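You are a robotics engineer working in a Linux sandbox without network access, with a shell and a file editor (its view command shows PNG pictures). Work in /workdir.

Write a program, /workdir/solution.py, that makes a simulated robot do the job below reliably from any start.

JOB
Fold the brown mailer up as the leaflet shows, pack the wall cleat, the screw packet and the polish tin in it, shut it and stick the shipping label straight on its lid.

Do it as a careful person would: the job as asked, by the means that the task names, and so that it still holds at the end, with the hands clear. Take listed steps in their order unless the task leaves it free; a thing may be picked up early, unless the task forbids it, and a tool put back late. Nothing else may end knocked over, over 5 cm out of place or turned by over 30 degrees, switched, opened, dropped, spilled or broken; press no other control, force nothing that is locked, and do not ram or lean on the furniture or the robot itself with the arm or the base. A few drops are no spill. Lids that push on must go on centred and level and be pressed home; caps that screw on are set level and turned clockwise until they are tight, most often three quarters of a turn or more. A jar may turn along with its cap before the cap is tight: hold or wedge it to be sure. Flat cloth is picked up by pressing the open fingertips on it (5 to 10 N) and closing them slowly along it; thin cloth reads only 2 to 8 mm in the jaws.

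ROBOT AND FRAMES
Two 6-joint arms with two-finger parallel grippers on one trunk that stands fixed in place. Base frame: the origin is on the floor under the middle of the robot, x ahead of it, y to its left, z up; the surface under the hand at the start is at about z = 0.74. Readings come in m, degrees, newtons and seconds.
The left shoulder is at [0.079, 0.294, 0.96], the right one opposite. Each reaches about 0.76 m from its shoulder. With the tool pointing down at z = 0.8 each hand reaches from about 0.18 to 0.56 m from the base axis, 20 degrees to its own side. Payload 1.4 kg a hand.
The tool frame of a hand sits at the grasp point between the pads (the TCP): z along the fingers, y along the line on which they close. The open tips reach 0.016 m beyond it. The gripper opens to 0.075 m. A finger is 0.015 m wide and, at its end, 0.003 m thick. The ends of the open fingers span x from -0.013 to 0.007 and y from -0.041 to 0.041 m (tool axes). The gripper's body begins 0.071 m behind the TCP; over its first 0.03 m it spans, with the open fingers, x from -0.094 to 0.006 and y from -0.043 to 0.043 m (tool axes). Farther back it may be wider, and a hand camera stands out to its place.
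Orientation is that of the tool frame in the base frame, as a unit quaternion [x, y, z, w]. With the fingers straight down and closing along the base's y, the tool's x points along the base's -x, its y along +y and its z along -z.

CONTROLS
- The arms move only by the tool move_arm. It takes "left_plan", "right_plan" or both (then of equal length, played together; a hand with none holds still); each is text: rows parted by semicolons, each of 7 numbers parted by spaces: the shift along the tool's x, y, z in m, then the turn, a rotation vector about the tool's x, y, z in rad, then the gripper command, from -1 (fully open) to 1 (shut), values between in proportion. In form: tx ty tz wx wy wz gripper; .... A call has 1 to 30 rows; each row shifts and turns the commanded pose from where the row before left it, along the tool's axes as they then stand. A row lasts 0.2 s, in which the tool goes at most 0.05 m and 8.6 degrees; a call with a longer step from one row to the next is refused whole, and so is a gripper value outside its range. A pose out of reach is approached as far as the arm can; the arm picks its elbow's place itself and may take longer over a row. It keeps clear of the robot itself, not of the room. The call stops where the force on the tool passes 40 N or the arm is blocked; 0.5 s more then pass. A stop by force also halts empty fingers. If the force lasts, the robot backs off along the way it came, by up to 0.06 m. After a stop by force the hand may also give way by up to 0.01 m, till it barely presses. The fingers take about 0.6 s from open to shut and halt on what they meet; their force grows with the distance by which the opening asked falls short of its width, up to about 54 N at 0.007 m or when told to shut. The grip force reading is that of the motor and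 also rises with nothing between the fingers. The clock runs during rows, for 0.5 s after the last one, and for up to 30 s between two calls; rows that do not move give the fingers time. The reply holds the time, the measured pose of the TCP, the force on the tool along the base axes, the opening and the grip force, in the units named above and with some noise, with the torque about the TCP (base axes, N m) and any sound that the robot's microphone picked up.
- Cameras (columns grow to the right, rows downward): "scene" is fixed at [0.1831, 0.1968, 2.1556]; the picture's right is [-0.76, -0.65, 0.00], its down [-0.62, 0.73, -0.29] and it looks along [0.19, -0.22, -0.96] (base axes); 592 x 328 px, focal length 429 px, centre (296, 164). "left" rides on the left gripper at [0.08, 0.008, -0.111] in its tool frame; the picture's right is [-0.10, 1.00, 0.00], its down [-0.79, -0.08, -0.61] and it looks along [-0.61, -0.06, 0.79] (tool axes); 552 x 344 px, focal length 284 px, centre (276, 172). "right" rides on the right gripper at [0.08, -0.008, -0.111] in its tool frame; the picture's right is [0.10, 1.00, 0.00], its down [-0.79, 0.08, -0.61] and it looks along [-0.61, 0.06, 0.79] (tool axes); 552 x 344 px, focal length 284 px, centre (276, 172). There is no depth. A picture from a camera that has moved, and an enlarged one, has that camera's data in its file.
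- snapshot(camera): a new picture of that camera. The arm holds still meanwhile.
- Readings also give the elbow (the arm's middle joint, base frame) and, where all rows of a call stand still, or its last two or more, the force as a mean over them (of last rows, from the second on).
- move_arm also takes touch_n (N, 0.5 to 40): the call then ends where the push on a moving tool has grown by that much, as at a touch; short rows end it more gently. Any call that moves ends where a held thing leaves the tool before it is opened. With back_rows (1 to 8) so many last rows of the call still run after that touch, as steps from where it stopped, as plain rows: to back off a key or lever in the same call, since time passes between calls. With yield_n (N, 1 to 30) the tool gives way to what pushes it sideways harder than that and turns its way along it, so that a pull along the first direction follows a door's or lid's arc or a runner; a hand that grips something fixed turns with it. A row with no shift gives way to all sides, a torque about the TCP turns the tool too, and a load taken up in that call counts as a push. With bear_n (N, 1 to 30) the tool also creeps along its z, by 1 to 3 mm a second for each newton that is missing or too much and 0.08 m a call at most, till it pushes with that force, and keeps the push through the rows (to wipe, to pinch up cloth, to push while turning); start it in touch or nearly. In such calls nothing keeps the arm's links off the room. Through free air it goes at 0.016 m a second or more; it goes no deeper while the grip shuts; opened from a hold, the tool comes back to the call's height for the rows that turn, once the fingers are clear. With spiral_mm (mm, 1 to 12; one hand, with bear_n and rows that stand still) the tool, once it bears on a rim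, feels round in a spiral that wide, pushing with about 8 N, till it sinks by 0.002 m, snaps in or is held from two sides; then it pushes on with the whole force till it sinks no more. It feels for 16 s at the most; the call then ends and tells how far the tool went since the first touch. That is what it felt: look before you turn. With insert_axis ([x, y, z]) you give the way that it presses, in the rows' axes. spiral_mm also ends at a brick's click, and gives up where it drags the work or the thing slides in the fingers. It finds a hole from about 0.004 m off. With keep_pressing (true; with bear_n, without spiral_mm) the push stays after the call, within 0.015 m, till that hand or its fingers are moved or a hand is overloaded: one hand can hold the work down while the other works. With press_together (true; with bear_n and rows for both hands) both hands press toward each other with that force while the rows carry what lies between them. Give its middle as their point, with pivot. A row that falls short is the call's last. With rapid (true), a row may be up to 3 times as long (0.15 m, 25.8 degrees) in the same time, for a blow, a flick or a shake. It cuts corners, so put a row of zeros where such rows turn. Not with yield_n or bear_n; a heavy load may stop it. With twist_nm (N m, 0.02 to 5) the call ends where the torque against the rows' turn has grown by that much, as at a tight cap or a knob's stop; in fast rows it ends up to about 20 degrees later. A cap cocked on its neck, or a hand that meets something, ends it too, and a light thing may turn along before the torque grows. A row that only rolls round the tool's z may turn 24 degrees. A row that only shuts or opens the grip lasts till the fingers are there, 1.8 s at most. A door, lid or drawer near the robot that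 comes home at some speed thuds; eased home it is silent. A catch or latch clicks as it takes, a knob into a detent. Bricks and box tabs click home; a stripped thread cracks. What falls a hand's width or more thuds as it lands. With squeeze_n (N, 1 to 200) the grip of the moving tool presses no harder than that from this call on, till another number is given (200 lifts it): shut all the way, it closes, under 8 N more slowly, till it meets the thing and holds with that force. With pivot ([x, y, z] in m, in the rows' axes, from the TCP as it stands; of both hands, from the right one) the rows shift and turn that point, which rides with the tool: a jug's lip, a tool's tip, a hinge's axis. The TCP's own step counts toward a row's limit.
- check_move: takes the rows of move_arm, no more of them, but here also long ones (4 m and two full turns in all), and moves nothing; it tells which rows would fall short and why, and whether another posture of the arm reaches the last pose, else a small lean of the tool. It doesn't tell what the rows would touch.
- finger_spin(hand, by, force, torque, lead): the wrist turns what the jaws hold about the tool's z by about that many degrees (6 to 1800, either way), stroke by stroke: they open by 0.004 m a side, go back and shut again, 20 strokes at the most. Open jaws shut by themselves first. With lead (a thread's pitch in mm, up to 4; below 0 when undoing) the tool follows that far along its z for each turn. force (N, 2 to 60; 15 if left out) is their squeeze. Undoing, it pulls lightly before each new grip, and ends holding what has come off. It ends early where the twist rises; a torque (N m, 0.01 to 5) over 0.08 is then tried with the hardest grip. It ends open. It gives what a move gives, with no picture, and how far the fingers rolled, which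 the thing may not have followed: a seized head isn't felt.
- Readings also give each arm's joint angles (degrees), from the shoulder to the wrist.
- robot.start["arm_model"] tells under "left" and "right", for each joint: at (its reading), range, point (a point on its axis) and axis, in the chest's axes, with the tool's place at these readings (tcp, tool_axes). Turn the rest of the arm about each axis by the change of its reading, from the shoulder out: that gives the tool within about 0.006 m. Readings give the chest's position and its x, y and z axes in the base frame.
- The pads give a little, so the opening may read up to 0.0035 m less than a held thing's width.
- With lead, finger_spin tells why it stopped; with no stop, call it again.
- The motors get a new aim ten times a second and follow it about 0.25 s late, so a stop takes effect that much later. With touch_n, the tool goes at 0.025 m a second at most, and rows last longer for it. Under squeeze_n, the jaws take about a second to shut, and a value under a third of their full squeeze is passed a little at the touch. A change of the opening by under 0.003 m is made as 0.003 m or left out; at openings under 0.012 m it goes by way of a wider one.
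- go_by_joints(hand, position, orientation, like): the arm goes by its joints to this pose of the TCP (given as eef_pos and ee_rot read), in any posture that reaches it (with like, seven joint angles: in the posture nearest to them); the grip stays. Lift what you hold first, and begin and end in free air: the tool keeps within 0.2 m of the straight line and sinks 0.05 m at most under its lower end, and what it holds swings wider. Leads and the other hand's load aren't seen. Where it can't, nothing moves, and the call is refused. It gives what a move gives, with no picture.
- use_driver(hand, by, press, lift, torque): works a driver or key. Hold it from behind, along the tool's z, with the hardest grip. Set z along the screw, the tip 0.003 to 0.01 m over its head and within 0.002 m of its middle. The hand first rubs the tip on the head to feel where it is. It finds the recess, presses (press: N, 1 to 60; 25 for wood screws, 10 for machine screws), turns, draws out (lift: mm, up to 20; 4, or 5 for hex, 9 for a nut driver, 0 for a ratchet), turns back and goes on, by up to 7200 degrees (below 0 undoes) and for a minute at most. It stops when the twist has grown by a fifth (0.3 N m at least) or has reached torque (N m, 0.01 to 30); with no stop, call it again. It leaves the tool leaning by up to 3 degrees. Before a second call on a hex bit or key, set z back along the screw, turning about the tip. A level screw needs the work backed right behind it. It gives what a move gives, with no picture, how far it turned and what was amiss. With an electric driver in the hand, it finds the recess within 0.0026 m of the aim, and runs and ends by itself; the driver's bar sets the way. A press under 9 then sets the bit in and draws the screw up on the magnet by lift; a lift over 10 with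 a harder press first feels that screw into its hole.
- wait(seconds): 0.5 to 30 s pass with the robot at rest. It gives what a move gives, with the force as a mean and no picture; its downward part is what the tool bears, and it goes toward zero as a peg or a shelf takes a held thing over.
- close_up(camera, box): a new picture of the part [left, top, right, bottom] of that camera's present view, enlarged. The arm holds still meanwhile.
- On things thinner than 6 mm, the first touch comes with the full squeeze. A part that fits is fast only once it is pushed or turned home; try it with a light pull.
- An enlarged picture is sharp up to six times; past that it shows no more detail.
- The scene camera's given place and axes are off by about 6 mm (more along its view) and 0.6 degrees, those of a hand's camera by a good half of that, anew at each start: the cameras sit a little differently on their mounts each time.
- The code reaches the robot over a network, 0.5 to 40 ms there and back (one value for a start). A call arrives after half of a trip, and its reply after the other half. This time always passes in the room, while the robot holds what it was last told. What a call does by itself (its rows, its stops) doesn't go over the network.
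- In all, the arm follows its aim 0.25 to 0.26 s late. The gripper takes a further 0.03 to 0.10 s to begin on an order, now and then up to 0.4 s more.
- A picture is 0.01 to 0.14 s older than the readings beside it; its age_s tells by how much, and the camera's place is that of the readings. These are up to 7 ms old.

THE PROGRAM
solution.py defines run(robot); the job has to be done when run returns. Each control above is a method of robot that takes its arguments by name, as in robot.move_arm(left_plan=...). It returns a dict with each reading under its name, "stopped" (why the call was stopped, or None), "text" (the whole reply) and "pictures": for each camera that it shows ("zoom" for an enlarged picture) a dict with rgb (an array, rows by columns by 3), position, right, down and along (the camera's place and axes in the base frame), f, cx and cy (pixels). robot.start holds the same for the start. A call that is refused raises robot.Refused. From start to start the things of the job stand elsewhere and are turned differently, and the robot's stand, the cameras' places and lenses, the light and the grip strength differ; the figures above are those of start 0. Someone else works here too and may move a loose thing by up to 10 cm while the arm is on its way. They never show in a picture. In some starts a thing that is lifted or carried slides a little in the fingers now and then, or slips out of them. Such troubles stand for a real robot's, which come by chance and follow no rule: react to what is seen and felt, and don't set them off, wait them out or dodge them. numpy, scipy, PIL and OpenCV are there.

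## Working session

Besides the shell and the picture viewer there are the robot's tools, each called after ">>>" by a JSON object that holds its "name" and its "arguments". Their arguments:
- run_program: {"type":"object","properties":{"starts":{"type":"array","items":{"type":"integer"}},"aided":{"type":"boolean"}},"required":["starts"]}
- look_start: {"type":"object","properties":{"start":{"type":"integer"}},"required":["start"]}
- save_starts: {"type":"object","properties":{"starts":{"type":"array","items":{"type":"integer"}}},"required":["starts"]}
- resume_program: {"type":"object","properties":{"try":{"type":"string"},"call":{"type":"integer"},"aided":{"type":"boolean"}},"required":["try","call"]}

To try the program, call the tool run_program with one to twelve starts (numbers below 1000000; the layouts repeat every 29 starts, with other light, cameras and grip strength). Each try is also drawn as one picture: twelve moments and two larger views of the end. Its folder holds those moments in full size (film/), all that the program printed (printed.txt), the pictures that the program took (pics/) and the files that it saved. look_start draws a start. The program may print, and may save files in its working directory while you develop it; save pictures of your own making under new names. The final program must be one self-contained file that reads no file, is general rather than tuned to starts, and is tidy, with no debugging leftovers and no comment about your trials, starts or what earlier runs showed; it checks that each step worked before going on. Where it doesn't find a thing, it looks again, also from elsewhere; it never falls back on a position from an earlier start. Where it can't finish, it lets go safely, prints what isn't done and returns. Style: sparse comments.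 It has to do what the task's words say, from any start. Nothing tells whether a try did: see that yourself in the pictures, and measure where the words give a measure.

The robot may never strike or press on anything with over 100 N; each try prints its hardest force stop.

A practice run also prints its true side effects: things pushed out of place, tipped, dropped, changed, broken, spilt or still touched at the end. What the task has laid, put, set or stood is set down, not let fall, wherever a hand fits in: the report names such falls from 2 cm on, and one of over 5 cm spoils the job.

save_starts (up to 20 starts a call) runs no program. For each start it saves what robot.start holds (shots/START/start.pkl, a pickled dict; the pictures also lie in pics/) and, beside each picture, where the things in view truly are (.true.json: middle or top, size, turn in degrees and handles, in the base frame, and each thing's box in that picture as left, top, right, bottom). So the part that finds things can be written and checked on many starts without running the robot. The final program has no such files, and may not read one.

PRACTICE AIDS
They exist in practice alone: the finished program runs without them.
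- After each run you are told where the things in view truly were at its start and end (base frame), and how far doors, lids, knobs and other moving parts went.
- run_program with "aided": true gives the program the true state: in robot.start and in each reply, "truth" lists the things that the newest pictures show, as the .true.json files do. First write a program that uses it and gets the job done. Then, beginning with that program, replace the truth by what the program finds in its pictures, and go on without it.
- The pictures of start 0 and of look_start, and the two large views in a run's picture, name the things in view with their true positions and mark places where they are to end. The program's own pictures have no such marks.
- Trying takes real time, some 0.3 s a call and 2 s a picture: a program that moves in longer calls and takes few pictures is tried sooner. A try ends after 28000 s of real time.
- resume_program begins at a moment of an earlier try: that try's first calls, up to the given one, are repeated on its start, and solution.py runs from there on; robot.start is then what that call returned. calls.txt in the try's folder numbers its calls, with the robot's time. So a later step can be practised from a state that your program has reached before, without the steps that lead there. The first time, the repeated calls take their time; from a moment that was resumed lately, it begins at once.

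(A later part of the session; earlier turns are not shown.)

```bash
cd /workdir && cat src/k_job.py src/x_dev.py src/x1.py; cat tools/build.py; cat /tmp/a2.py
```

```text
# ---------------------------------------------------------------- the job

def is_at(mailer, place, slack=1):
    d = gap(mailer.place, place)
    return norm(d[:2]) < 0.012 * slack and abs(np.degrees(d[5])) < 3.5 * slack


class Job:
    def __init__(self, robot):
        self.rig = Rig(robot)
        self.mailer = self.stations = None
        self.clicks, self.raised = 0, set()

    def see(self, angles=None, *free):
        self.mailer = observe(self.rig, self.mailer.folded(angles or {}), *free)

    def attempt(self, move, *args):
        """Makes a move; if it goes wrong the hands come home, so that what has come of it can be seen."""
        try:
            move(self.rig, *args)
        except Trouble as trouble:
            print(f'Looking again, as {trouble}')
            free_hands(self.rig, self.mailer)
            self.rig.anchor()
            if move is not set_level and self.mailer.angles['back'] > 25 and not self.latched():
                self.attempt(set_level, self.mailer)
            return False
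        self.rig.anchor()
        return True

    def stays(self, name, angle, move, *args):
        """Folds a panel and looks whether it stays near an angle."""
        felt = self.attempt(move, self.mailer, *args)
        self.see({name: angle} if felt else {}, name)
        return 0.72 < self.mailer.angles[name] / angle < 1.45

    def crease(self, name, *args):
        if not any(self.stays(name, *args) for _ in range(3)):
            raise Trouble(f'the {name} does not stay folded')

    def pinch_flat(self, name, move, hand, carrier):
        """Folds a panel that is hard to see edge on; the jaws' width tells whether it lay flat on its carrier."""
        for _ in range(4):
            felt = self.attempt(move, self.mailer, hand)
            self.see({name: 92} if felt else {}, *carrier)
            if felt:
                return
        raise Trouble(f'the {name} does not get folded')

    def bring(self, place, slack):
        for _ in range(3):
            if not is_at(self.mailer, place, slack):
                self.attempt(draw_blank, self.mailer, place)
                self.see({}, 'back')

    def place_box(self, place):
        for _ in range(3):
            if not is_at(self.mailer, place, 2):
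                self.attempt(move_box, self.mailer, place)
                self.see({}, 'lid')

    def look_round(self):
        rig = self.rig
        views = [View(rig.robot.start['pictures']['scene'], rig.gain['scene'])]
        rig.move({hand: [(parked(hand), JAW)] for hand in HANDS}, rest=1)
        views.append(rig.look('scene'))
        rig.bench = Bench(views)
        for _ in range(3):
            self.mailer, agrees = calibrate(rig)
            if agrees:
                break
        else:
            raise Trouble('the cameras and the arms do not agree')
        for view in views:
            view.T = rig.scene.T
        rig.bench = Bench(views)
        locate_label(rig, self.mailer)
        travel(rig, 'right', parked('right'))
        self.stations = Stations(rig.bench)

    def lay_out(self):
        rig, stations = self.rig, self.stations
        for count in range(24):
            locate_items(rig, ITEMS, self.mailer)
            self.see()
            route = blank_route(rig.bench, self.mailer.place, stations.flat)
            box = Mailer(stations.packing, FORMED)
            move = Staging(rig, self.mailer, box, route, (stations.flat, stations.folding)).next_move()
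            if move:
                self.attempt(rearrange, self.mailer, *move)
            elif is_at(self.mailer, stations.flat, 1.2 + count / 20):
                return
            else:
                self.attempt(steer_blank, route[:10])
        raise Trouble('the flat mailer does not get to where it can be folded')

    def fold_back(self):
        for hand in HANDS:
            self.crease(f'{hand} back ear', 92, crease_back_ear, hand)
        self.crease('back', 45, crease_back_wall, self.stations.folding)

    def fold_front(self):
        for count, (slack, push) in enumerate(((1, 9), (1, 13), (0.6, 11), (0.6, 13), (0.6, 15))):
            self.bring(self.stations.folding, slack)
            overhang = self.rig.bench.front - self.mailer.at(0, -134.3)[0]
            if overhang < (0.035 if count % 2 else 0.002) and self.attempt(ease_front_wall, self.mailer):
                self.see({'front': 25}, 'front', 'back')
                push = 0
            if self.stays('front', 85, crease_front_wall, push * (self.mailer.angles['front'] < 20)):
                break
        else:
            raise Trouble('the front wall does not stay folded')
        self.mailer.angles['front'] = 85
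        for hand in HANDS:
            self.pinch_flat(f'{hand} front ear', crease_front_ear, hand, ())

    def side(self, hand):
        return Side(self.rig, self.mailer, hand)

    def hold_back_upright(self):
        """The side wall latches only over an ear that stands square."""
        side, taken = self.side('right'), self.mailer.angles['back']
        pitch, asked, missing = max(taken - 50, -4), taken, 90.5 - taken
        pinch_ear(side, taken, (36, 38), pitch)
        for _ in range(3):
            swing_back_wall(side, taken, asked, asked + missing, (36, 38), pitch)
            self.see({'back': 88}, 'back')
            asked, missing = asked + missing, np.clip(88.5 - self.mailer.angles['back'], -4, 4)
            if abs(missing) < 1.5:
                return
        if abs(missing) > 3.5:
            raise Trouble('the back wall does not stand square')

    def latched(self):
        """The hands whose walls are home; each wall has two tabs that click."""
        return HANDS[:(self.rig.clicks - self.clicks + 1) // 2]

    def roll_wall(self, hand):
        self.raised.add(hand)
        if self.mailer.angles[f'{hand} outer']:
            straddle_wall(self.side(hand))
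        else:
            roll_side_wall(self.rig, self.mailer, hand)
        latch_wall(self.side(hand), lambda: hand in self.latched())
        self.mailer.angles |= side_wall(hand)
        let_go(self.side(OTHER[hand]))
        withdraw(self.rig, OTHER[hand])

    def roll_walls(self, rig):
        """Rolls the side walls that are not latched yet; one hand steadies the box while the other works."""
        if self.latched():
            grip_wall(self.side('left'))
        else:
            self.hold_back_upright()
            self.roll_wall('left')
        slide(rig, self.mailer, self.stations.last_wall, 'left')
        self.see({'back': 89, 'front': 88})
        self.roll_wall('right')
        slide(rig, self.mailer, self.stations.packing, 'right')
        let_go(self.side('right'), 0.04, 0.085)
        rig.go('right', parked('right'))

    def fold_sides(self):
        self.clicks = self.rig.clicks
        for _ in range(6):
            if not self.raised:
                self.bring(self.stations.first_wall, 1.1)
            self.attempt(self.roll_walls)
            if self.latched() == HANDS:
                self.see(FORMED, 'lid')
                return self.place_box(self.stations.packing)
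            self.see(side_wall('left') | {'back': 86} if self.latched() else {}, 'back')
            hand = HANDS[len(self.latched())]
            rolled = is_rolled(self.side(hand))
            self.see(side_wall(hand, rolled) | {'back': 86 if rolled or self.latched() else 45}, 'back')
        raise Trouble('the side walls do not get rolled in')

    def pack(self):
        rig, loose = self.rig, list(ITEMS)
        for _ in range(12):
            locate_items(rig, loose, self.mailer)
            name = loose[0]
            grasp = best_grasp(rig, name, rig.bench.items[name], self.mailer, LEANS[name])
            move = None if grasp else Staging(rig, self.mailer, self.mailer).next_move()
            if grasp:
                self.attempt(carry, name, grasp, self.mailer)
            elif move:
                self.attempt(rearrange, self.mailer, *move)
            else:
                raise Trouble(f'the {name} is out of reach')
            self.see({}, 'lid')
            if is_packed(rig, self.mailer, name):
                del loose[0], rig.bench.items[name]
            if not loose:
                return
        raise Trouble(f'the {loose[0]} does not get into the box')

    def fold_lid(self):
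        for hand, place in zip(HANDS, (self.stations.left_wing, self.stations.shutting)):
            self.place_box(place)
            self.pinch_flat(f'{hand} wing', crease_wing, hand, ['lid'])
        for _ in range(3):
            if self.attempt(crease_tuck, self.mailer):
                return self.see({'lid': -12, 'tuck': 84}, 'lid')
            self.see({}, 'lid')
        raise Trouble('the tuck does not get folded')

    def shut(self):
        is_shut(self.rig, self.mailer)
        for _ in range(4):
            place, felt = self.mailer.place, self.attempt(shut_lid, self.mailer)
            self.see({'lid': 91 if felt else 35, 'back': 91, 'tuck': 90})
            if felt and is_at(self.mailer, place, 1.5) and is_shut(self.rig, self.mailer):
                return
        raise Trouble('the lid does not stay shut')

    def label(self):
        rig, tried = self.rig, []
        for _ in range(9):
            label = locate_label(rig, self.mailer)
            pinch, take, lay, spot, place = plan_label(rig, label, self.mailer.place, tried)
            dbg_note('plan', pinch.roll, pinch.lean, take, lay, heading(spot), place[:2, 3] * 1000, heading(place))
            if not is_at(self.mailer, place, 1.5):
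                self.attempt(push_box, self.mailer, place)
                self.see()
                continue
            tried.append((pinch.roll, pinch.lean, take))
            if self.attempt(take_label, label, pinch, take):
                self.see()
                frame = self.mailer.place @ spot
                aim = aim_label(rig, pinch, lay, frame)
                if aim is not None or on_feeder(rig, label[:3, 3], self.mailer)[1] < 0.7:
                    break
                rig.go('right', (rig.goal('right'), JAW), rest=2)
        else:
            raise Trouble('the label does not come off its feeder')
        self.attempt(lay_label, pinch, lay, frame, frame if aim is None else aim)
        spots = [(x * way, y) for y, way in ((33, 1), (0, -1), (-36, 1)) for x in (-30, 0, 30)]
        if not any(self.attempt(press_lid, self.mailer, spots) for _ in range(2)):
            raise Trouble('the label does not get pressed down')
        self.see()
        frame = self.mailer.place @ spot
        stuck, share = fit_label([rig.zoom(apply(frame, flat(rectangle(LABEL))), 0.03)], frame,
                                 vec(0.012, 0.012, 0.0005, 0.002, 0.002, 0.08), (14, 8, 4, 2, 1.5))
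        dbg_note('stuck', round(share, 2), gap(frame, stuck)[:3] * 1000, np.degrees(gap(frame, stuck)[3:]))
        if share < 0.5 or abs(np.degrees(gap(frame, stuck)[5])) > 5:
            raise Trouble('the label does not lie straight on the lid')


STEPS = (Job.look_round, Job.lay_out, Job.fold_back, Job.fold_front, Job.fold_sides, Job.pack, Job.fold_lid, Job.shut, Job.label)

# ---- dev harness
import pickle, base64, traceback, builtins
np.set_printoptions(precision=1, suppress=True, linewidth=200)
LOGF = None; ROBOT = None
def print(*a, **k):
    builtins.print(*a, **k, **({'file': LOGF, 'flush': True} if LOGF else {}))
class Counter:
    def __init__(s, robot, n=0):
        global ROBOT, LOGF
        s._r = robot; s.n = n; s.start = robot.start; s.Refused = robot.Refused; s.truth = {}; s.views = []; ROBOT = s; LOGF = open('log.txt', 'w')
    def __getattr__(s, name):
        f = getattr(s._r, name)
        def g(**kw):
            s.n += 1
            r = f(**kw)
            for t in r.get('truth', []) or []:
                s.truth[t['name']] = t; t['call'] = s.n
            for l in r.get('text', '').split('\n'):
                if any(w in l for w in ('click', 'thud', 'heard', 'crack')): print('  [%d] HEARD %s' % (s.n, l))
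            if r.get('stopped'): print('  [%d] STOPPED %s' % (s.n, r['stopped']))
            return r
        return g
def plain(v):
    if isinstance(v, (Mailer, Stations, Bench)): return ('OBJ', type(v).__name__, vars(v))
    return v
def unplain(v):
    return mk(globals()[v[1]], v[2]) if isinstance(v, tuple) and len(v) == 3 and isinstance(v[0], str) and v[0] == 'OBJ' else v
def save(name, rig, **more):
    r = rig.robot
    st = dict(aim=rig.aim, grip=rig.grip, reply={k: v for k, v in rig.reply.items() if k not in ('pictures', 'arm_model')}, arm={h: vars(a) for h, a in rig.arm.items()},
              scene={k: v for k, v in vars(rig.scene).items() if k in ('camera', 'f', 'centre', 'given', 'T', 'size')})
    st['extra'] = {k: plain(v) for k, v in vars(rig).items() if k not in ('robot', 'aim', 'grip', 'reply', 'arm', 'scene')}
    pickle.dump((r.n, st, {k: plain(v) for k, v in more.items()}), open('ck_%s.pkl' % name, 'wb'))
    print('CK', name, r.n, 't', rig.reply['time_s'])
def restore(robot):
    n, st, more = pickle.loads(base64.b64decode(STATE))
    rig = mk(Rig, dict(aim=st['aim'], grip=st['grip'], reply=st['reply'], arm={h: mk(Arm, a) for h, a in st['arm'].items()}, scene=mk(View, st['scene']), **{k: unplain(v) for k, v in st['extra'].items()}))
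    rig.robot = Counter(robot, n) if robot else None
    for a in rig.arm.values(): vars(a).setdefault('shift', EZ * vars(a).get('lift', 0))
    for k, v in dict(laden=False, clicks=0, halted=set()).items(): vars(rig).setdefault(k, v)
    if rig.bench: vars(rig.bench).setdefault('sightings', {})
    return rig, {k: unplain(v) for k, v in more.items()}
def mk(c, d):
    o = c.__new__(c); vars(o).update(d); return o
SHORT = lambda n: n.replace('brown mailer ', '').replace('left ', 'L').replace('right ', 'R').replace(' wall', '').replace('wall ', '').replace('lid wing', 'wing').replace(' flap', '').replace('back ear', 'be').replace('front ear', 'fe')
def fresh(k=1): return {n: t for n, t in ROBOT.truth.items() if t['call'] > ROBOT.n - k}
def truth_line(T):
    m = T.get('brown mailer')
    return '%s %s' % (m and '(%.0f %.0f %.0f %s)' % (m['centre'][0] * 1000, m['centre'][1] * 1000, m['yaw'], m['tilt']), ' '.join('%s=%.0f' % (SHORT(k), t['now']) for k, t in sorted(T.items()) if 'now' in t and abs(t['now']) > 2))
def tipat(rig, m, h, point=TIP):
    return apply(inv(m.place), apply(rig.where(h), point)) * 1000
def short(v):
    if isinstance(v, (float, np.floating)): return '%.2f' % v if abs(v) < 2 else '%.1f' % v
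    if isinstance(v, tuple): return ' '.join(map(short, v))
    return str(v)
def dbg_note(*a): print('[%d]' % ROBOT.n, *map(short, a))
def dbg_travel(hand, room):
    if room < 20: dbg_note('tight travel', hand, room)
def dbg_seen(rig, m, share, free):
    dbg_note('seen', m.place[:2, 3] * 1000, heading(m.place), share, *['%s=%.0f' % (SHORT(k), m.angles[k]) for k in free], '|', truth_line(fresh()))
def dbg_item(rig, name, place, fit):
    t = fresh(2).get(name)
    dbg_note(' ', name[-6:], fit, place is not None and (place[:2, 3] * 1000, round(heading(place))), '|', t and (vec(*t['centre']) * 1000, t['yaw']))
CAMS = ()
def dbg_label(rig, tag, frame):
    for c in CAMS: rig.look(c)
    t = fresh(len(CAMS)).get('shipping label')
    dbg_note(tag, apply(inv(frame), apply(rig.where('right'), TIP)) * 1000, rig.force('right'), rig.width('right') * 1000, t and (vec(*t['centre']) * 1000, t['yaw'], t['tilt']))
SHOW = None
def dbg(tag, side, cam=None):
    rig, h = side.rig, side.hand
    look = CAMS and (SHOW is None or tag.split()[0] in SHOW)
    if look:
        for c in CAMS: rig.look(h if c == 'hand' else c)
    dbg_note(' ', tag, h[0], tipat(rig, side.mailer, h) * (side.s, 1, 1), rig.force(h), 'w%.1f' % (rig.width(h) * 1000), truth_line(fresh(len(CAMS))) if look else '')
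def dbl(tag, side, other, extra=None):
    rig = side.rig
    for c in CAMS: rig.look('right' if c == 'hand' else c)
    dbg_note(' ', tag, tipat(rig, side.mailer, 'right'), tipat(rig, side.mailer, 'left'), *[side.mailer.place[:3, :3].T @ extra[h] * 1000 for h in HANDS[::-1] if extra], truth_line(fresh(len(CAMS))) if CAMS else '')
def dev_run(robot, last=99):
    if 'STATE' in globals():
        rig, st = restore(robot); first = st.pop('k'); job = mk(Job, dict(dict(clicks=0, raised=set()), **st, rig=rig))
    else:
        job, first = Job(Counter(robot)), 0
    for k, step in list(enumerate(STEPS))[first:last]:
        try: step(job)
        except Exception as e:
            print(traceback.format_exc()[-900:])
            builtins.print('FAILED', step.__name__, ROBOT.n, repr(e)[:200])
            for c in ('scene', 'left', 'right'): job.rig.look(c)
            print(truth_line(fresh(3)))
            return
        save(str(k + 1), job.rig, k=k + 1, **{n: v for n, v in vars(job).items() if n != 'rig'})
    builtins.print('DONE', ROBOT.n)
LOG=[]
_play=Rig.play
def _logged(self,tracks,**o):
    try: _play(self,tracks,**o)
    finally:
        LOG.append((self.robot.n,{h:self.aim[h].copy() for h in HANDS},{k:v for k,v in self.reply.items() if k not in('pictures','arm_model','truth')},o))
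        pickle.dump(LOG,open('log.pkl','wb'))
Rig.play=_logged
def run(robot):
    dev_run(robot)
import sys,glob,base64,os
os.chdir('/workdir')
src=''.join(open(f).read() for f in sorted(glob.glob('src/[a-w]_*.py')))+open('src/x_dev.py').read()
if len(sys.argv)>2:
    b=open(sys.argv[2],'rb').read(); src+='STATE=%r\n'%base64.b64encode(b).decode()
    import pickletools
    for op,arg,_ in pickletools.genops(b):
        if op.name.startswith('BININT'): print('resume call',arg); break
src+=open(sys.argv[1]).read()
compile(src,'solution.py','exec'); open('solution.py','w').write(src)
exec(open('/workdir/tools/lib.py').read())
for d in sorted(glob.glob('/workdir/runs/08[78]_start*')+glob.glob('/workdir/runs/09[0-5]_start*'),key=lambda d:int(d.split('start')[1])%29):
    if os.path.exists(d+'/ck_1.pkl'):
        rig,st=loadck(d+'/ck_1.pkl'); b=rig.bench; n=int(d.split('start')[1])
        print(n%29,n,[round(v*1000) for v in (b.front,b.back,b.left,b.right)],end=' | ')
```

```bash
cd /workdir && cat src/g_fold.py
```

```text
# ---------------------------------------------------------------- folding

SETTING = 9  # seconds that a crease is held for it to keep most of its fold


class Side:
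    """One hand's view of the mailer, in mm: u points from the middle to the hand's side, y to the lid, z up."""

    def __init__(self, rig, mailer, hand):
        self.rig, self.mailer, self.hand, self.s = rig, mailer, hand, -SIDE[hand]

    def at(self, u, y, z, panel='floor'):
        return self.mailer.at(self.s * u, y, z, panel)

    def facing(self, inward=0, away=0, yaw=0):
        """Hand axes: the fingers point inward and away by these angles; at yaw 0 they close along u."""
        R = turn(EY, self.s * inward) @ turn(EX, away) @ turn(EZ, self.s * yaw) @ axes(-EZ, -EY)
        return self.mailer.place[:3, :3] @ R

    def tip(self, R, u, y, z, out=0):
        """The pose with the fingertips' middle, or the point out mm toward the outer finger, at a place."""
        return tool(R, self.at(u, y, z), TIP + EY * SIDE[self.hand] * out * MM)

    def go(self, *path, **options):
        self.rig.go(self.hand, *path, **options)

    def outward(self):
        """The fingertips' u."""
        return self.s * apply(inv(self.mailer.place) @ self.rig.where(self.hand), TIP)[0] / MM


def hold_down(side, R, u, y, z=2, force=16):
    rig, hand = side.rig, side.hand
    side.go((side.tip(R, u + 8, y + 6, 93 + z), 0), side.tip(R, u, y + 6, 40 + z), rest=1)
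    T = side.tip(R, u, y, z)
    side.go(side.tip(R, u, y, 12 + z), T, step=0.012, rest=1)
    asked = force - 5
    for _ in range(3):
        side.go(rig.arm[hand].pushing(T, -EZ * asked), step=0.004, rest=2)
        missing = force + 2 - rig.force(hand)[2]
        if abs(missing) < 3:
            break
        asked += 0.7 * missing
    dbg('held', side)


class Flap:
    """A panel that lies flat, worked by one hand's outer finger. r is measured outward from its hinge."""

    def __init__(self, side, hinge, out, length, push=8):
        self.side, self.hinge, self.out, self.length, self.push = side, vec(*hinge), vec(*out), length, push
        self.yaw = 97  # the tip's lower corner leads

    def finger(self, r, z, lean, jaw, push=(0, 0)):
        side = self.side
        if self.out[0]:
            R, offset = side.facing(lean), jaw / 2
        else:
            R, offset = side.facing(10, lean, self.yaw), -jaw / 2
        T = side.tip(R, *(self.hinge + r * self.out), z, offset)
        force = side.mailer.way(*(-push[0] * self.out * (side.s, 1)), push[1])
        return side.rig.arm[side.hand].pushing(T, force), jaw * MM

    def beyond(self):
        """How far outside the free edge the outer finger stands (mm)."""
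        side = self.side
        off = apply(side.rig.where(side.hand), TIP) - apply(self.finger(self.length, 0, 12, 60)[0], TIP)
        return off @ side.mailer.way(*(self.out * (side.s, 1))) / MM

    def catch(self, low, tries=1):
        """Lifts the free edge with the finger's pad, far enough for it to stay off the table."""
        side, L = self.side, self.length
        side.go(self.finger(L + 7, 40, 12, 60), rest=1)
        side.go(self.finger(L + 7, 4, 12, 60), step=0.012)
        for left in range(tries)[::-1]:
            side.go(self.finger(L + 7, low, 12, 60), step=0.008, rest=1)
            dbg('down', side)
            on_top = side.rig.force(side.hand)[2] > 9
            side.go(self.finger(L, low, 12, 60, (self.push, 0)), step=0.01, rest=min(left, 2))
            dbg_note('beyond', low, self.beyond(), side.rig.force(side.hand))
            if not left or -10 < self.beyond() < 0.5:
                break
            if self.beyond() > 0:  # the table's edge is in the way
                low += 1.3
            elif on_top:
                raise Trouble('the finger finds no edge to lift')
            else:
                side.go(self.finger(L - 5, 6, 12, 60), self.finger(L + 7, 6, 12, 60), step=0.01)
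                low -= 2.5
        side.go(self.finger(L, low + 20, 12, 60, (self.push, 0)), step=0.001)
        dbg('edge', side)
        side.go(*[self.finger(L * cosd(a), L * sind(a) - 4, 12, np.interp(a, (30, 60), (60, 36)),
                              (np.interp(a, (10, 50), (self.push, 4)), 0)) for a in range(20, 71, 10)], step=0.006)
        dbg('lifted', side)
        side.go(self.finger(L - 5, L - 5, 12, 50), step=0.015)

    def sweep(self, end, grasp=15):
        """Gets a finger under the lifted edge and carries it on round the hinge."""
        self.yaw, path = 88, []
        self.side.go(self.finger(self.length + 12, 45, 12, 60), self.finger(self.length + 8, 4, 12, 60), step=0.015, rest=1)
        dbg('out', self.side)
        for a in np.linspace(20, end, 13):
            lean, jaw = np.interp(a, (20, 80), (12, 36)), np.interp(a, (30, 70), (60, 34))
            slope = max(a, 90 - lean)
            r, z = self.length * vec(cosd(a), sind(a)) - grasp * vec(cosd(slope), sind(slope))
            down = max(a - 80, 0)
            path.append(self.finger(r, max(z, 4), lean, jaw, 4 * vec(cosd(down), -sind(down))))
        self.side.go(*path, step=0.008, rest=1)
        dbg('swept', self.side)

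    def flatten(self):
        r = 22 - self.length
        self.side.go(self.finger(r, 16, 36, 34, (1, -5)), self.finger(r, 9, 36, 34, (0, -12)), step=0.008, rest=2)
        dbg('flat', self.side)
        self.side.go(self.finger(r + 3, 22, 36, 34))

    def leave(self):
        r = 22 - self.length
        self.side.go(self.finger(r + 20, 55, 36, 34), self.finger(r + 55, 90, 25, 34), step=0.02)
        dbg('free', self.side)


def lift_off(side):
    """Takes a holding finger off the floor, away from the front wall."""
    T = side.rig.where(side.hand)
    side.go(*[shifted(T, side.mailer.way(0, y, z) * MM) for y, z in ((0, 10), (12, 20), (14, 60), (10, 110))],
            step=0.015)
    side.go(parked(side.hand))


def withdraw(rig, *hands):
    rig.move({hand: [shifted(rig.goal(hand), EZ * 0.07), parked(hand)] for hand in hands})


def crease_back_ear(rig, mailer, hand):
    side, other = Side(rig, mailer, hand), Side(rig, mailer, OTHER[hand])
    hold_down(other, other.facing(20, 10), 42, 96)
    ear = Flap(side, (100.4, 96), (1, 0), 61)
    ear.catch(-8)
    ear.sweep(140)
    ear.flatten()
    ear.leave()
    withdraw(rig, *HANDS)


def on_ear(side, wall, pitch, spot, dz=0):
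    """The pose that holds the standing back ear at a spot (mm along the wall, mm off it)."""
    y, z = turn(EZ, wall)[:2, :2] @ spot
    return side.tip(side.facing(0, pitch), 100, 65.6 + y, 1.5 + z + dz)


def expect_layers(side, layers, what):
    if not -2 < side.rig.width(side.hand) / MM - 3 * layers < 3:
        raise Trouble(f'the {side.hand} hand has not got {what}')


def pinch_ear(side, wall, spot, pitch=0):
    outward = side.mailer.way(side.s, 0) * 6 * MM  # the ear may lean out
    side.go((shifted(on_ear(side, wall, pitch, spot, 55), outward), 0.048), rest=1)
    side.go(shifted(on_ear(side, wall, pitch, spot), outward), step=0.02, rest=1)
    side.go((on_ear(side, wall, pitch, spot), 0.03), (on_ear(side, wall, pitch, spot), 0), rest=4)
    expect_layers(side, 1, 'the back ear')


def swing_back_wall(side, taken, start, end, spot, pitch=0):
    """Swings the wall by its ear, which was taken at some angle; the hand rises where it bears too hard."""
    def held(wall, rise):
        return on_ear(side, wall, pitch + wall - taken, spot, rise - 2.5 * np.clip((wall - taken) / 20, 0, 1))

    rise = (side.rig.goal(side.hand) - held(start, 0))[2, 3] / MM
    for leg in np.array_split(np.linspace(start, end, 9)[1:], 1 + int(max(end - start, 0) / 14)):
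        side.go(*[held(wall, rise) for wall in leg], step=0.008, rest=1)
        rise += max(side.rig.force(side.hand)[2] - 14, 0) / 4
        dbg('swing%d' % leg[-1], side)


def let_go(side, jaw=0.025, back=0.07):
    T = side.rig.goal(side.hand)
    side.go((T, jaw), rest=2)
    side.go(shifted(T, -T[:3, 2] * back), step=0.025)


def slide(rig, mailer, place, *hands):
    """Moves the held mailer, and makes up for what the hands then lag behind."""
    shift = place @ inv(mailer.place)
    ends = {hand: apply(shift @ rig.where(hand), TIP) for hand in hands}
    rig.move({hand: [shift @ rig.goal(hand)] for hand in hands}, step=0.012, swing=3, rest=1)
    for _ in range(2):
        lags = {hand: (ends[hand] - apply(rig.where(hand), TIP)) * (1, 1, 0) for hand in hands}
        dbg_note('  lag', *[lag * 1000 for lag in lags.values()])
        if 3 * MM < max(map(norm, lags.values())) < 25 * MM:
            rig.move({hand: [shifted(rig.goal(hand), 0.8 * lag)] for hand, lag in lags.items()}, step=0.008, rest=1)
    mailer.place = place


def crease_back_wall(rig, mailer, place):
    """Also draws the blank to a place while both hands hold it."""
    right, left = Side(rig, mailer, 'right'), Side(rig, mailer, 'left')
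    start, pitch = mailer.angles['back'], np.interp(mailer.place[0, 3], (0.275, 0.33), (-22, 0))
    pinch_ear(right, start, (11, 40), pitch)
    swing_back_wall(right, start, start, 48, (11, 40), pitch)
    pinch_ear(left, 48, (30, 38))
    slide(rig, mailer, place @ pose(None, vec(-6, -16, 0) * MM), *HANDS)  # the swings push the blank on by this much
    let_go(right)
    right.go(parked('right'))
    swing_back_wall(left, 48, 48, 94, (30, 38))
    rig.pause(SETTING)
    dbg('94', left)
    swing_back_wall(left, 48, 94, 50, (30, 38))
    let_go(left)
    left.go(parked('left'))


def ease_front_wall(rig, mailer):
    """Raises the floor from the held front wall, so that the wall then stands off the table."""
    right, left = Side(rig, mailer, 'right'), Side(rig, mailer, 'left')
    back = mailer.angles['back']

    def swing(*angles):
        places = [about(mailer.at(0, -65.6, 1.5), mailer.way(1, 0), a) @ mailer.place for a in angles]
        left.go(*[on_ear(Side(rig, Mailer(place), 'left'), back - 0.4 * a, -0.4 * a, (30, 38))
                  for place, a in zip(places, angles)], step=0.01, rest=1)
        dbg('tilt%d' % angles[-1], left)

    R = right.facing(18, 12, 88)
    hold_down(right, R, 62, -84, z=5)
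    pinch_ear(left, back, (30, 38))
    swing(10, 20, 30, 40, 50, 58)
    rig.pause(SETTING)
    swing(50, 40, 30)
    right.go(right.tip(R, 62, -85, 15), right.tip(R, 66, -95, 55), right.tip(R, 80, -95, 100), step=0.015)
    swing(20, 10, 0)
    let_go(left)
    rig.move({hand: [parked(hand)] for hand in HANDS})


def crease_front_wall(rig, mailer, push):
    side, other = Side(rig, mailer, 'right'), Side(rig, mailer, 'left')
    hold_down(other, other.facing(24, -7, 78), 35, 38, force=21)
    wall = Flap(side, (28, -65.6), (0, -1), 68.7, push)
    if push:
        wall.catch(-3.5, 7)
    else:
        side.go(side.tip(side.facing(10, 12, 88), 28, -110, 90))
    wall.sweep(147)
    rig.pause(SETTING)
    dbg('set', side)
    wall.leave()
    withdraw(rig, *HANDS)


def set_level(rig, mailer):
    """Presses the floor down again, should the raised lid have tipped the half folded mailer over."""
    def tipping(mailer, angle):
        return about(mailer.at(0, 65.6), mailer.way(-1, 0), angle) @ mailer.place

    level, tipped = mailer.folded({'back': 45}), Mailer(tipping(mailer, 36), mailer.angles | {'back': 36})
    view = rig.zoom(np.vstack([rim_points(level), rim_points(tipped)]))
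    (_, share), (tipped, other) = (refit([view], guess, ('back',)) for guess in (level, tipped))
    dbg_note('level', share, 'tipped', other)
    if other > share:
        place = tipping(tipped, -36)
        side = Side(rig, Mailer(on_table(*place[:2, 3], heading(place))), 'right')
        R = side.facing(20, 10)
        side.go((side.tip(R, 205, -10, 110), 0), rest=1)
        side.go(side.tip(R, 200, -10, 55), side.tip(R, 200, -20, 4), step=0.006, rest=5)
        side.go(side.tip(R, 205, -20, 110), step=0.008)
        side.go(parked('right'))


def crease_front_ear(rig, mailer, hand):
    side, other = Side(rig, mailer, hand), Side(rig, mailer, OTHER[hand])
    hold_down(other, other.facing(8, 5), 50, -57)  # this finger also backs the wall
    frame = mailer.folded({'front': 89}).frames()['front']
    R = frame[:3, :3] @ turn(EZ, side.s * 20) @ axes(EY, side.s * EX)

    def jaws(u, far, near, y=-103, push=(0, 0)):
        T = tool(R, apply(frame, vec(side.s * u, y, (far + near) / 2) * MM))
        return rig.arm[hand].pushing(T, frame[:3, :3] @ vec(side.s * push[0], 0, push[1])), (far - near) * MM

    side.go(jaws(150, -22, -42, -150), rest=1)
    side.go(jaws(150, -22, -42), step=0.02, rest=1)
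    dbg('behind', side)
    side.go(jaws(151, 12, -20, push=(0, 2)), jaws(139, 28, -22, push=(-1.5, 1)), jaws(120, 38, -22, push=(-2.5, 0)), step=0.008, rest=1)
    dbg('90', side)
    side.go(jaws(102, 42, -14, push=(-2.5, 0)), jaws(88, 38, -4, push=(-2, 0)), jaws(80, 28, 0, push=(-1.5, 0)), jaws(72, 20, 0), step=0.008, rest=1)
    dbg('150', side)
    side.go(jaws(72, 4, 4), rest=5, squeeze_n=18)
    dbg('shut', side)
    expect_layers(side, 2.3, 'the front ear flat on its wall')
    side.go(jaws(72, 22, 0), rest=1, squeeze_n=200)
    dbg('open', side)
    side.go(jaws(76, 34, 0, -120), jaws(90, 36, -2, -145), jaws(120, 40, -10, -165), step=0.012)
    dbg('free', side)
    side.go(parked(hand))
    lift_off(other)


def roll_side_wall(rig, mailer, hand):
    side, other = Side(rig, mailer, hand), Side(rig, mailer, OTHER[hand])
    level = rig.goal(other.hand)

    def far(u, z, lean, away, jaw=0, push=(0, 0)):
        T = side.tip(side.facing(lean, away), u, -8, z, -jaw / 2)
        return rig.arm[hand].pushing(T, mailer.way(side.s * push[0], 0, push[1])), jaw * MM

    def spot(outer, inner, d=50):
        half = (outer + inner) / 2
        return (vec(103.3, 1.5) + 69.1 * vec(cosd(outer), sind(outer)) + 6.7 * vec(cosd(half), sind(half))
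                + d * vec(cosd(inner), sind(inner)) + 4 * vec(sind(inner), -cosd(inner)))

    side.go(far(262, 90, 32, 10))
    for tilt in (9, 12, 15):  # the other hand tips the blank, so that the finger gets under its edge
        side.go(far(264, 10, 32, 10), step=0.02)
        other.go(about(other.at(103, 0, 0), mailer.way(0, other.s), tilt) @ level, swing=2, rest=1)
        dbg('tilted', side)
        side.go(far(231, 10, 32, 10), step=0.01, rest=1)
        dbg('under', side)
        if side.outward() < 236.5:
            break
    other.go(level, swing=2, rest=1)

    def rolled(outer, inner, d, lean, away, jaw, force=2):
        return far(*spot(outer, inner, d), lean, away, jaw, force * vec(-sind(inner), min(cosd(inner), 0)))

    side.go(far(218, 28, 32, 12, push=(-1, 0)), rolled(35, 60, 48, 32, 16, 20), rolled(55, 80, 42, 32, 20, 40),
            rolled(75, 102, 38, 28, 25, 60), rolled(92, 125, 38, 22, 27, 72), step=0.008, rest=1)
    dbg('90', side)
    side.go(rolled(92, 150, 38, 16, 27, 72, 3), rolled(92, 170, 38, 13, 27, 72, 3), step=0.008, rest=1)
    dbg('168', side)
    side.go(rolled(90, 190, 38, 10, 27, 66, 4), rolled(90, 210, 42, 5, 27, 58, 4), rolled(90, 228, 50, 0, 27, 52, 4),
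            step=0.008, rest=1)
    dbg('228', side)
    side.go(far(75, 26, 0, 27, 42), far(88, 24, 0, 27, 22), step=0.008, rest=1)
    dbg('250', side)


def latch_wall(side, is_latched):
    """Squeezes a rolled wall and draws its inner layer down until the tabs click home; keeps hold of it."""
    rig, R = side.rig, side.facing(0, 27)
    for z, squeeze in ((27, 12), (32, 12), (36, 15), (32, 18), (36, 18), (28, 18), (36, 18)):
        side.go((side.tip(R, 99, -8, z), 0.022), step=0.008, rest=1)
        side.go((side.tip(R, 105, -8, z), 0.022), (side.tip(R, 100, -8, z), 0), rest=5, squeeze_n=200)
        dbg('shut', side)
        if rig.width(side.hand) < 0.006:
            raise Trouble(f'the {side.hand} wall has not rolled over')
        if rig.width(side.hand) < 0.012:
            side.go(side.tip(R, 100, -8, z), rest=1, squeeze_n=squeeze)
            for low in (z - 7, z - 12, 11):
                if is_latched() or rig.force(side.hand)[2] > 27:
                    break
                side.go(side.tip(R, 100, -8, low), step=0.002, rest=2)
                dbg('drag', side)
        if is_latched():
            side.go(shifted(rig.where(side.hand), EZ * MM), rest=2, squeeze_n=200)
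            return
        side.go((rig.goal(side.hand), 0.022), rest=2)
    raise Trouble(f'the tabs of the {side.hand} wall do not click home')


def is_rolled(side):
    """Whether the table shows where a side wall would lie."""
    points = np.array([side.at(u, y, 10) for u in (140, 152, 164) for y in (-40, -15, 10)])
    return card_evidence(side.rig.zoom(points, 0.1), points).mean() < 0


def astride(side, panel, u, y, far, near, lean, push=(0, 0)):
    """Pose and jaw width for fingers that lie along a standing panel, far and near mm inside of its outer face."""
    frame = side.mailer.frames()[panel]
    down = 1 if panel == 'front' else -1
    R = frame[:3, :3] @ turn(EZ, side.s * down * lean) @ axes(down * EY, side.s * EX)
    T = tool(R, apply(frame, vec(side.s * u, y, (far + near) / 2) * MM))
    return side.rig.arm[side.hand].pushing(T, frame[:3, :3] @ vec(side.s * push[0], 0, push[1])), (far - near) * MM


def crease_wing(rig, mailer, hand):
    side, other = Side(rig, mailer, hand), Side(rig, mailer, OTHER[hand])
    other.go(astride(other, 'lid', 120, 335, 24, -21, 50))
    other.go(astride(other, 'lid', 55, 280, 24, -21, 50), step=0.02, rest=1)
    other.go(astride(other, 'lid', 55, 280, 1.5, 1.5, 50), rest=4)
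    dbg('held', other)
    expect_layers(other, 1, 'the lid')

    def jaws(u, far, near, y=205, push=(0, 0)):
        return astride(side, 'lid', u, y, far, near, 60, push)

    side.go(jaws(190, -15, -35, 240))
    side.go(jaws(140, -15, -35), step=0.02, rest=1)
    dbg('behind', side)
    side.go(jaws(141, 12, -20, push=(0, 2)), jaws(131, 28, -18, push=(-1.5, 1)), jaws(112, 38, -14, push=(-2.5, 0)), step=0.008, rest=1)
    dbg('90', side)
    side.go(jaws(94, 42, -6, push=(-3, 0)), jaws(80, 38, -2, push=(-2.5, 0)), jaws(72, 28, -2, push=(-1.5, 0)), jaws(62, 20, -2), step=0.008, rest=1)
    dbg('150', side)
    side.go(jaws(62, 4, 4), rest=8, squeeze_n=25)
    dbg('shut', side)
    expect_layers(side, 2, 'the wing flat on the lid')
    side.go(jaws(62, 24, -4), rest=1, squeeze_n=200)
    side.go(jaws(80, 42, -6), jaws(105, 48, -8, 215), jaws(160, 48, -8, 245), step=0.012)
    dbg('free', side)
    side.go(parked(hand))
    let_go(other, 0.04, 0.085)
    other.go(parked(other.hand))


def straddle_wall(side):
    R = side.facing(0, 27)
    side.go((side.tip(R, 100, -40, 110), 0.04))
    side.go(side.tip(R, 100, -8, 35), step=0.02, rest=1)


def grip_wall(side):
    straddle_wall(side)
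    side.go((side.rig.goal(side.hand), 0), rest=4)
    expect_layers(side, 3, 'the side wall')
```

```bash
cd /workdir && cat src/b_arm.py; cat /tmp/s1.py; python3 /tmp/s1.py | head -70
```

```text
# ---------------------------------------------------------------- arms

TIP = vec(0, 0, 16) * MM
CORNER = vec(5, 0, 16) * MM  # where leaning fingertips touch
JAW = 0.075
MOVING = [0, 1, 3, 4, 5, 6]


FINGER = np.array([(x, y, z) for z in np.linspace(16, -55, 9) for y in (0, 2.5 + (16 - z) / 4)
                   for x in np.linspace(np.interp(-z, (-16, 35, 55), (-6, -58, -94)), 6, 4)]) * MM
PALM = np.array([(x, y, z) for x in np.linspace(-94, 6, 5) for y in np.linspace(-45, 45, 4) for z in (-64, -95)]
                + [(x, y, z) for x in (35, 65, 95) for y in (-21, 21) for z in (-96, -126)]) * MM


def tool(R, at, point=TIP):
    """The hand's pose with axes R that puts its given point at a place."""
    return pose(R, np.asarray(at, float) - R @ point)


class Arm:
    """Closed-form kinematics of one arm, with the offsets of its joint readings."""

    def __init__(self, hand, start):
        model = start['arm_model'][hand]
        points = np.array(model['point'])[MOVING] + start['chest position']
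        self.hand, self.side = hand, SIDE[hand]
        self.limits = np.radians(np.array(model['range'])[MOVING])
        self.base = vec(points[0, 0], points[0, 1], points[1, 2])
        self.offset = np.zeros(6)
        self.shift = np.zeros(3)
        self.mount = np.eye(4)

    SHOULDER, UPPER, FORE, WRIST = 0.02, 0.264, vec(0.245, 0.06), 0.074
    HAND = vec(0.044, 0, 0.1663)
    STIFFNESS = vec(200, 250, 200, 16, 16, 9)
    HOME = np.radians((0, 20, 88, 72, 90, 0))

    def chain(self, q):
        """Tool pose and the places of shoulder, elbow, wrist pitch and wrist yaw."""
        R1 = rot(EZ * (-self.side * q[0]))
        shoulder = self.base + R1[:, 0] * self.SHOULDER
        elbow = shoulder + R1 @ vec(np.sin(q[1]), 0, np.cos(q[1])) * self.UPPER
        R3 = R1 @ rot(EY * (q[1] + q[2] - np.pi / 2))
        pitch = elbow + R3 @ vec(self.FORE[0], 0, self.FORE[1])
        R4 = R3 @ rot(EY * q[3])
        wrist = pitch + R4[:, 0] * self.WRIST
        R = R4 @ rot(EZ * (self.side * (q[4] - np.pi / 2))) @ rot(EX * (-self.side * q[5])) @ np.c_[-EZ, EY, EX]
        return pose(R, wrist + R @ self.HAND), (shoulder, elbow, pitch, wrist), R4

    def forward(self, q):
        return self.chain(q)[0]

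    def inverse(self, T):
        """Joint angles for a pose, and how far inside their ranges they are (degrees)."""
        R = T[:3, :3]
        w = T[:3, 3] - R @ self.HAND - self.base
        yaw = np.arctan2(w[1], w[0])
        R = rot(-EZ * yaw) @ R
        pitch = np.pi / 2 + np.arctan2(-R[0, 2], -R[2, 2])
        swing = np.arcsin(np.clip(R[1, 2], -1, 1))
        rest = rot(-EZ * swing) @ rot(-EY * pitch) @ R
        roll = np.arctan2(rest[2, 1], rest[1, 1])
        x = np.hypot(w[0], w[1]) - self.SHOULDER - self.WRIST * np.cos(pitch)
        z = w[2] + self.WRIST * np.sin(pitch)
        fore, reach = norm(self.FORE), np.hypot(x, z)
        c = (reach ** 2 - self.UPPER ** 2 - fore ** 2) / (2 * self.UPPER * fore)
        bend = np.arccos(np.clip(c, -1, 1))
        q1 = np.arctan2(x, z) - np.arctan2(fore * np.sin(bend), self.UPPER + fore * np.cos(bend))
        q2 = bend + np.arctan2(self.FORE[1], self.FORE[0])
        q = vec(-self.side * yaw, q1, q2, pitch - q1 - q2 + np.pi / 2,
                np.pi / 2 + self.side * swing, -self.side * roll)
        room = np.minimum(q - self.offset - self.limits[:, 0], self.limits[:, 1] - q + self.offset).min()
        return q, float(np.degrees(min(room, 0.6 * (bend - 0.15) - max(c - 1, 0))))

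    def adjust(self, offset, shift, mount):
        """Takes over a calibration; in the home posture the wrist's offsets turn the hand without shifting it."""
        bent = self.forward(self.HOME + offset * (0, 0, 0, 1, 1, 1))
        self.offset, self.shift, self.mount = offset.copy(), shift + (self.forward(self.HOME) - bent)[:3, 3], nudge(mount)

    def to_true(self, T):
        return shifted(self.forward(self.inverse(T)[0] + self.offset), self.shift)

    def to_read(self, T):
        return self.forward(self.inverse(shifted(T, -self.shift))[0] - self.offset)

    def room(self, T):
        return self.inverse(T)[1]

    def eased(self, T):
        """The pose leaned outward about the fingertips, where that keeps the wrist off its stop and the elbow bent."""
        tip = apply(T, TIP)
        for lean in range(20):
            leaned = about(tip, unit(np.cross(tip - self.base, EZ)), lean) @ T
            q = self.inverse(leaned)[0] - self.offset
            if q[3] < self.limits[3, 1] - np.radians(4) and q[2] > np.radians(32):
                return leaned
        return T

    def pushing(self, T, force, point=TIP):
        """The pose to ask of the soft joints so that the hand, standing at T, pushes with a force."""
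        q = self.inverse(T)[0]
        here = apply(self.forward(q), point)
        torque = [(apply(self.forward(q + d), point) - here) @ force / 1e-5 for d in np.eye(6) * 1e-5]
        return self.forward(q + torque / self.STIFFNESS)

    def spheres(self, T, jaw):
        """Centres and radii that stand for the hand, the wrist and the forearm."""
        _, (_, elbow, pitch, wrist), R = self.chain(self.inverse(T)[0])
        hand = np.vstack([(FINGER + EY * jaw / 2) * (1, s, 1) for s in (-1, 1)] + [PALM])
        links = np.vstack([np.linspace(elbow, pitch, 7), np.linspace(pitch, wrist + T[:3, 2] * 0.05, 5),
                           wrist + R[:, 2] * 0.04, wrist + R[:, 2] * 0.075])
        return np.vstack([apply(T, hand), links]), np.r_[np.zeros(len(hand)), np.full(len(links), 0.035)]
exec(open('/workdir/tools/lib.py').read())
def C(arm,T):
    p=apply(T,CORNER); return np.stack([(apply(arm.pushing(T,e*0.1,CORNER),CORNER)-p)*1e4 for e in np.eye(3)],1)
arm=ARMS['right']
print('radius: lean -> r (dN/dF), Czz')
for rad in (0.2,0.25,0.3,0.35,0.4,0.45,0.5):
    o=[]
    for lean in (-8,3,9,15,27):
        T=tool(leaning(0,lean),arm.base*(1,1,0)+vec(rad,0,TABLE+0.003),CORNER); c=C(arm,T)
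        o.append('%3d: r%5.1f z%.2f xx%.1f room%3.0f'%(lean,c[0,2]/c[2,2],c[2,2],c[0,0],arm.room(T)))
    print(rad,' | '.join(o))
for d in sorted(glob.glob('/workdir/runs/095_*')):
    L={n:(a,r) for n,a,r,o in pickle.load(open(d+'/log.pkl','rb'))}; lines=open(d+'/log.txt').read().split('\n')
    rig,_=loadck(d+'/ck_1.pkl')
    for i,l in enumerate(lines):
        m=re.match(r'\[(\d+)\] shove',l)
        if m and 'steer' in lines[i-1]:
            n=int(m[1]); n2=min(k for k in L if k>n); o=[]
            for h in HANDS:
                P=lambda r:pose(Rotation.from_quat(r[h+'_ee_rot']).as_matrix(),r[h+'_eef_pos'])
                A,B=P(L[n][1]),P(L[n2][1]); F=np.array(L[n2][1][h+'_contact_force']); arm=rig.arm[h]
                w=apply(B,CORNER)-apply(A,CORNER); w[2]=0; ln=norm(w); w=unit(w)
                rs=[(lambda c:c[2]@w/c[2,2])(C(arm,T)) for T in (A,B)]
                o.append('%s len%4.0f lean%3.0f r %4.1f %4.1f N0 %4.1f N %4.1f F %4.1f'%(h[0],ln*1000,np.degrees(np.arccos(-A[2,2])),*rs,L[n][1][h+'_contact_force'][2],F[2],-F@w))
            print(d[-3:],n,' | '.join(o),(L[n2][1]['stopped'] or '')[10:32])
radius: lean -> r (dN/dF), Czz
0.2  -8: r -1.7 z0.59 xx5.0 room 43 |   3: r -0.7 z0.26 xx5.5 room 32 |   9: r  1.5 z0.21 xx5.6 room 25 |  15: r  3.2 z0.26 xx5.6 room 19 |  27: r  2.8 z0.61 xx5.3 room  6
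0.25  -8: r -1.3 z0.69 xx5.0 room 52 |   3: r -0.3 z0.36 xx5.4 room 44 |   9: r  1.2 z0.31 xx5.5 room 37 |  15: r  2.5 z0.36 xx5.5 room 30 |  27: r  2.5 z0.71 xx5.2 room 17
0.3  -8: r -1.0 z0.81 xx4.9 room 45 |   3: r -0.0 z0.49 xx5.3 room 57 |   9: r  1.0 z0.44 xx5.5 room 50 |  15: r  1.9 z0.49 xx5.5 room 43 |  27: r  2.2 z0.84 xx5.2 room 29
0.35  -8: r -0.8 z0.96 xx4.7 room 37 |   3: r  0.1 z0.64 xx5.2 room 48 |   9: r  0.9 z0.60 xx5.4 room 53 |  15: r  1.6 z0.64 xx5.4 room 56 |  27: r  1.9 z1.01 xx5.2 room 42
0.4  -8: r -0.6 z1.13 xx4.6 room 26 |   3: r  0.1 z0.82 xx5.1 room 38 |   9: r  0.8 z0.78 xx5.3 room 44 |  15: r  1.3 z0.83 xx5.3 room 49 |  27: r  1.7 z1.19 xx5.1 room 55
0.45  -8: r -0.5 z1.32 xx4.3 room -1 |   3: r  0.1 z1.02 xx5.0 room 25 |   9: r  0.7 z0.98 xx5.1 room 33 |  15: r  1.1 z1.03 xx5.2 room 39 |  27: r  1.5 z1.41 xx5.0 room 50
0.5  -8: r 19.8 z-24.63 xx-482.6 room-28 |   3: r-20.5 z0.46 xx-4.9 room -6 |   9: r  0.5 z1.21 xx5.0 room 17 |  15: r  0.9 z1.27 xx5.0 room 26 |  27: r  1.3 z1.65 xx4.9 room 40
348 97 l len  92 lean 15 r -0.9 -0.7 N0  7.7 N  8.8 F  6.7 | r len 137 lean  2 r -0.4 -0.9 N0  6.8 N 16.7 F  8.9 
353 113 l len 248 lean 25 r -1.1 -2.2 N0 10.4 N  3.3 F  5.6 | r len 106 lean  5 r  0.2  0.2 N0  7.9 N 10.8 F  7.5 
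353 132 l len 130 lean 25 r  1.3  1.0 N0  7.9 N  3.8 F  9.6 | r len 270 lean 29 r -1.0 -1.9 N0  9.5 N  3.2 F  6.9 
353 151 l len 139 lean 13 r  0.6  0.8 N0  9.0 N  1.3 F -2.2 | r len 226 lean  5 r -0.2 -0.5 N0  7.4 N  6.5 F  1.3  row 30 (right hand): 
353 174 l len 176 lean 13 r  1.5  1.0 N0  6.9 N  8.9 F  9.2 | r len 136 lean 17 r -1.0 -1.6 N0 10.2 N 12.1 F  6.7 
353 193 l len 226 lean 14 r  1.6  0.8 N0  6.3 N  3.4 F  9.9 | r len 149 lean 17 r -1.0 -1.6 N0  5.8 N 14.0 F  6.0 
353 212 l len 200 lean 13 r  1.4  0.9 N0  8.6 N  3.9 F  9.4 | r len 166 lean  5 r -0.3 -0.9 N0  6.5 N 22.0 F 10.3 
353 231 l len  78 lean 14 r  0.6  0.7 N0  9.1 N  6.4 F -4.3 | r len  95 lean  5 r -0.4 -1.1 N0  8.2 N 17.9 F  8.8 
354 113 l len 210 lean 12 r -0.7 -2.0 N0  7.0 N 10.4 F  5.5 | r len 144 lean 13 r  0.1  0.3 N0  6.7 N  7.0 F  8.6 
356 93 l len 231 lean 23 r -1.0 -1.8 N0  7.5 N  6.8 F  5.3 | r len 152 lean 14 r  1.4  1.2 N0  6.8 N  4.7 F  4.4 
356 111 l len 176 lean 12 r -0.7 -1.4 N0  5.5 N  7.7 F  4.8 | r len 200 lean 14 r  1.7  1.0 N0  6.8 N  4.0 F  7.6 
356 130 l len 180 lean 23 r -1.1 -1.9 N0  6.8 N  6.2 F  4.0 | r len 177 lean 14 r  1.8  1.0 N0 11.7 N  9.8 F  9.8 
356 150 l len  87 lean 11 r -1.0 -1.7 N0  7.7 N 10.1 F  1.0 | r len  97 lean 14 r  0.7  0.7 N0  5.5 N  7.3 F -3.3 
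357 77 l len  64 lean 17 r -1.6 -2.2 N0  6.5 N 10.7 F  5.2 | r len  15 lean 14 r -0.4 -0.6 N0  5.7 N 12.0 F  7.4 
359 100 l len 165 lean 18 r  1.2  1.0 N0  8.8 N  7.9 F  7.6 | r len 207 lean  3 r -0.6 -1.0 N0  7.2 N 13.3 F  8.3 
359 119 l len 212 lean 18 r  2.2  1.1 N0  8.6 N 10.2 F  8.7 | r len 149 lean 14 r -0.9 -1.7 N0  9.3 N 11.9 F  6.6 
359 137 l len 187 lean 18 r  1.8  1.0 N0  9.5 N  6.0 F  7.7 | r len 178 lean  3 r -0.3 -0.6 N0  6.8 N 18.3 F  9.3 
359 155 l len  24 lean 18 r  0.2  0.2 N0  6.7 N 12.0 F  2.3 | r len  60 lean 14 r -0.9 -1.0 N0  7.8 N 11.4 F  5.9 
368 127 l len  16 lean 15 r -0.2 -0.4 N0 10.7 N  7.5 F -1.2 | r len  14 lean 15 r  1.7  0.7 N0 11.5 N  5.1 F -2.1  row 9 (right hand): t
368 149 l len  20 lean 15 r -0.2 -0.3 N0  5.9 N  4.8 F -1.4 | r len  20 lean 15 r  1.9  1.1 N0  8.9 N  3.6 F -2.8  row 8 (right hand): t
368 171 l len  25 lean 15 r -0.3 -0.4 N0  7.5 N  4.8 F -0.6 | r len  24 lean 15 r  1.8  0.7 N0  8.8 N  4.6 F -2.4  row 11 (right hand): 
368 192 l len  12 lean 16 r -0.5 -0.7 N0  8.4 N  3.2 F -1.9 | r len  14 lean 15 r  1.8  1.1 N0 10.6 N  4.8 F -3.7  row 9 (right hand): t
372 104 l len  49 lean 17 r  1.0  0.9 N0  8.6 N  6.4 F  9.4 | r len 126 lean 13 r -0.9 -1.5 N0  7.6 N  8.6 F  5.6 
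373 123 l len  66 lean 18 r  0.4  0.6 N0  7.9 N 15.7 F  7.8 | r len  78 lean 14 r  0.8  0.8 N0  7.4 N  7.4 F  9.4 
374 113 l len  24 lean 16 r  0.6  0.7 N0  8.4 N  9.2 F -6.4 | r len  11 lean 18 r -1.8 -1.8 N0  8.4 N 16.7 F -5.5 
376 80 l len  59 lean 14 r  0.4  0.5 N0  6.9 N  8.9 F  4.1 | r len  91 lean 17 r -1.4 -1.9 N0  7.9 N 11.2 F  5.8 
```

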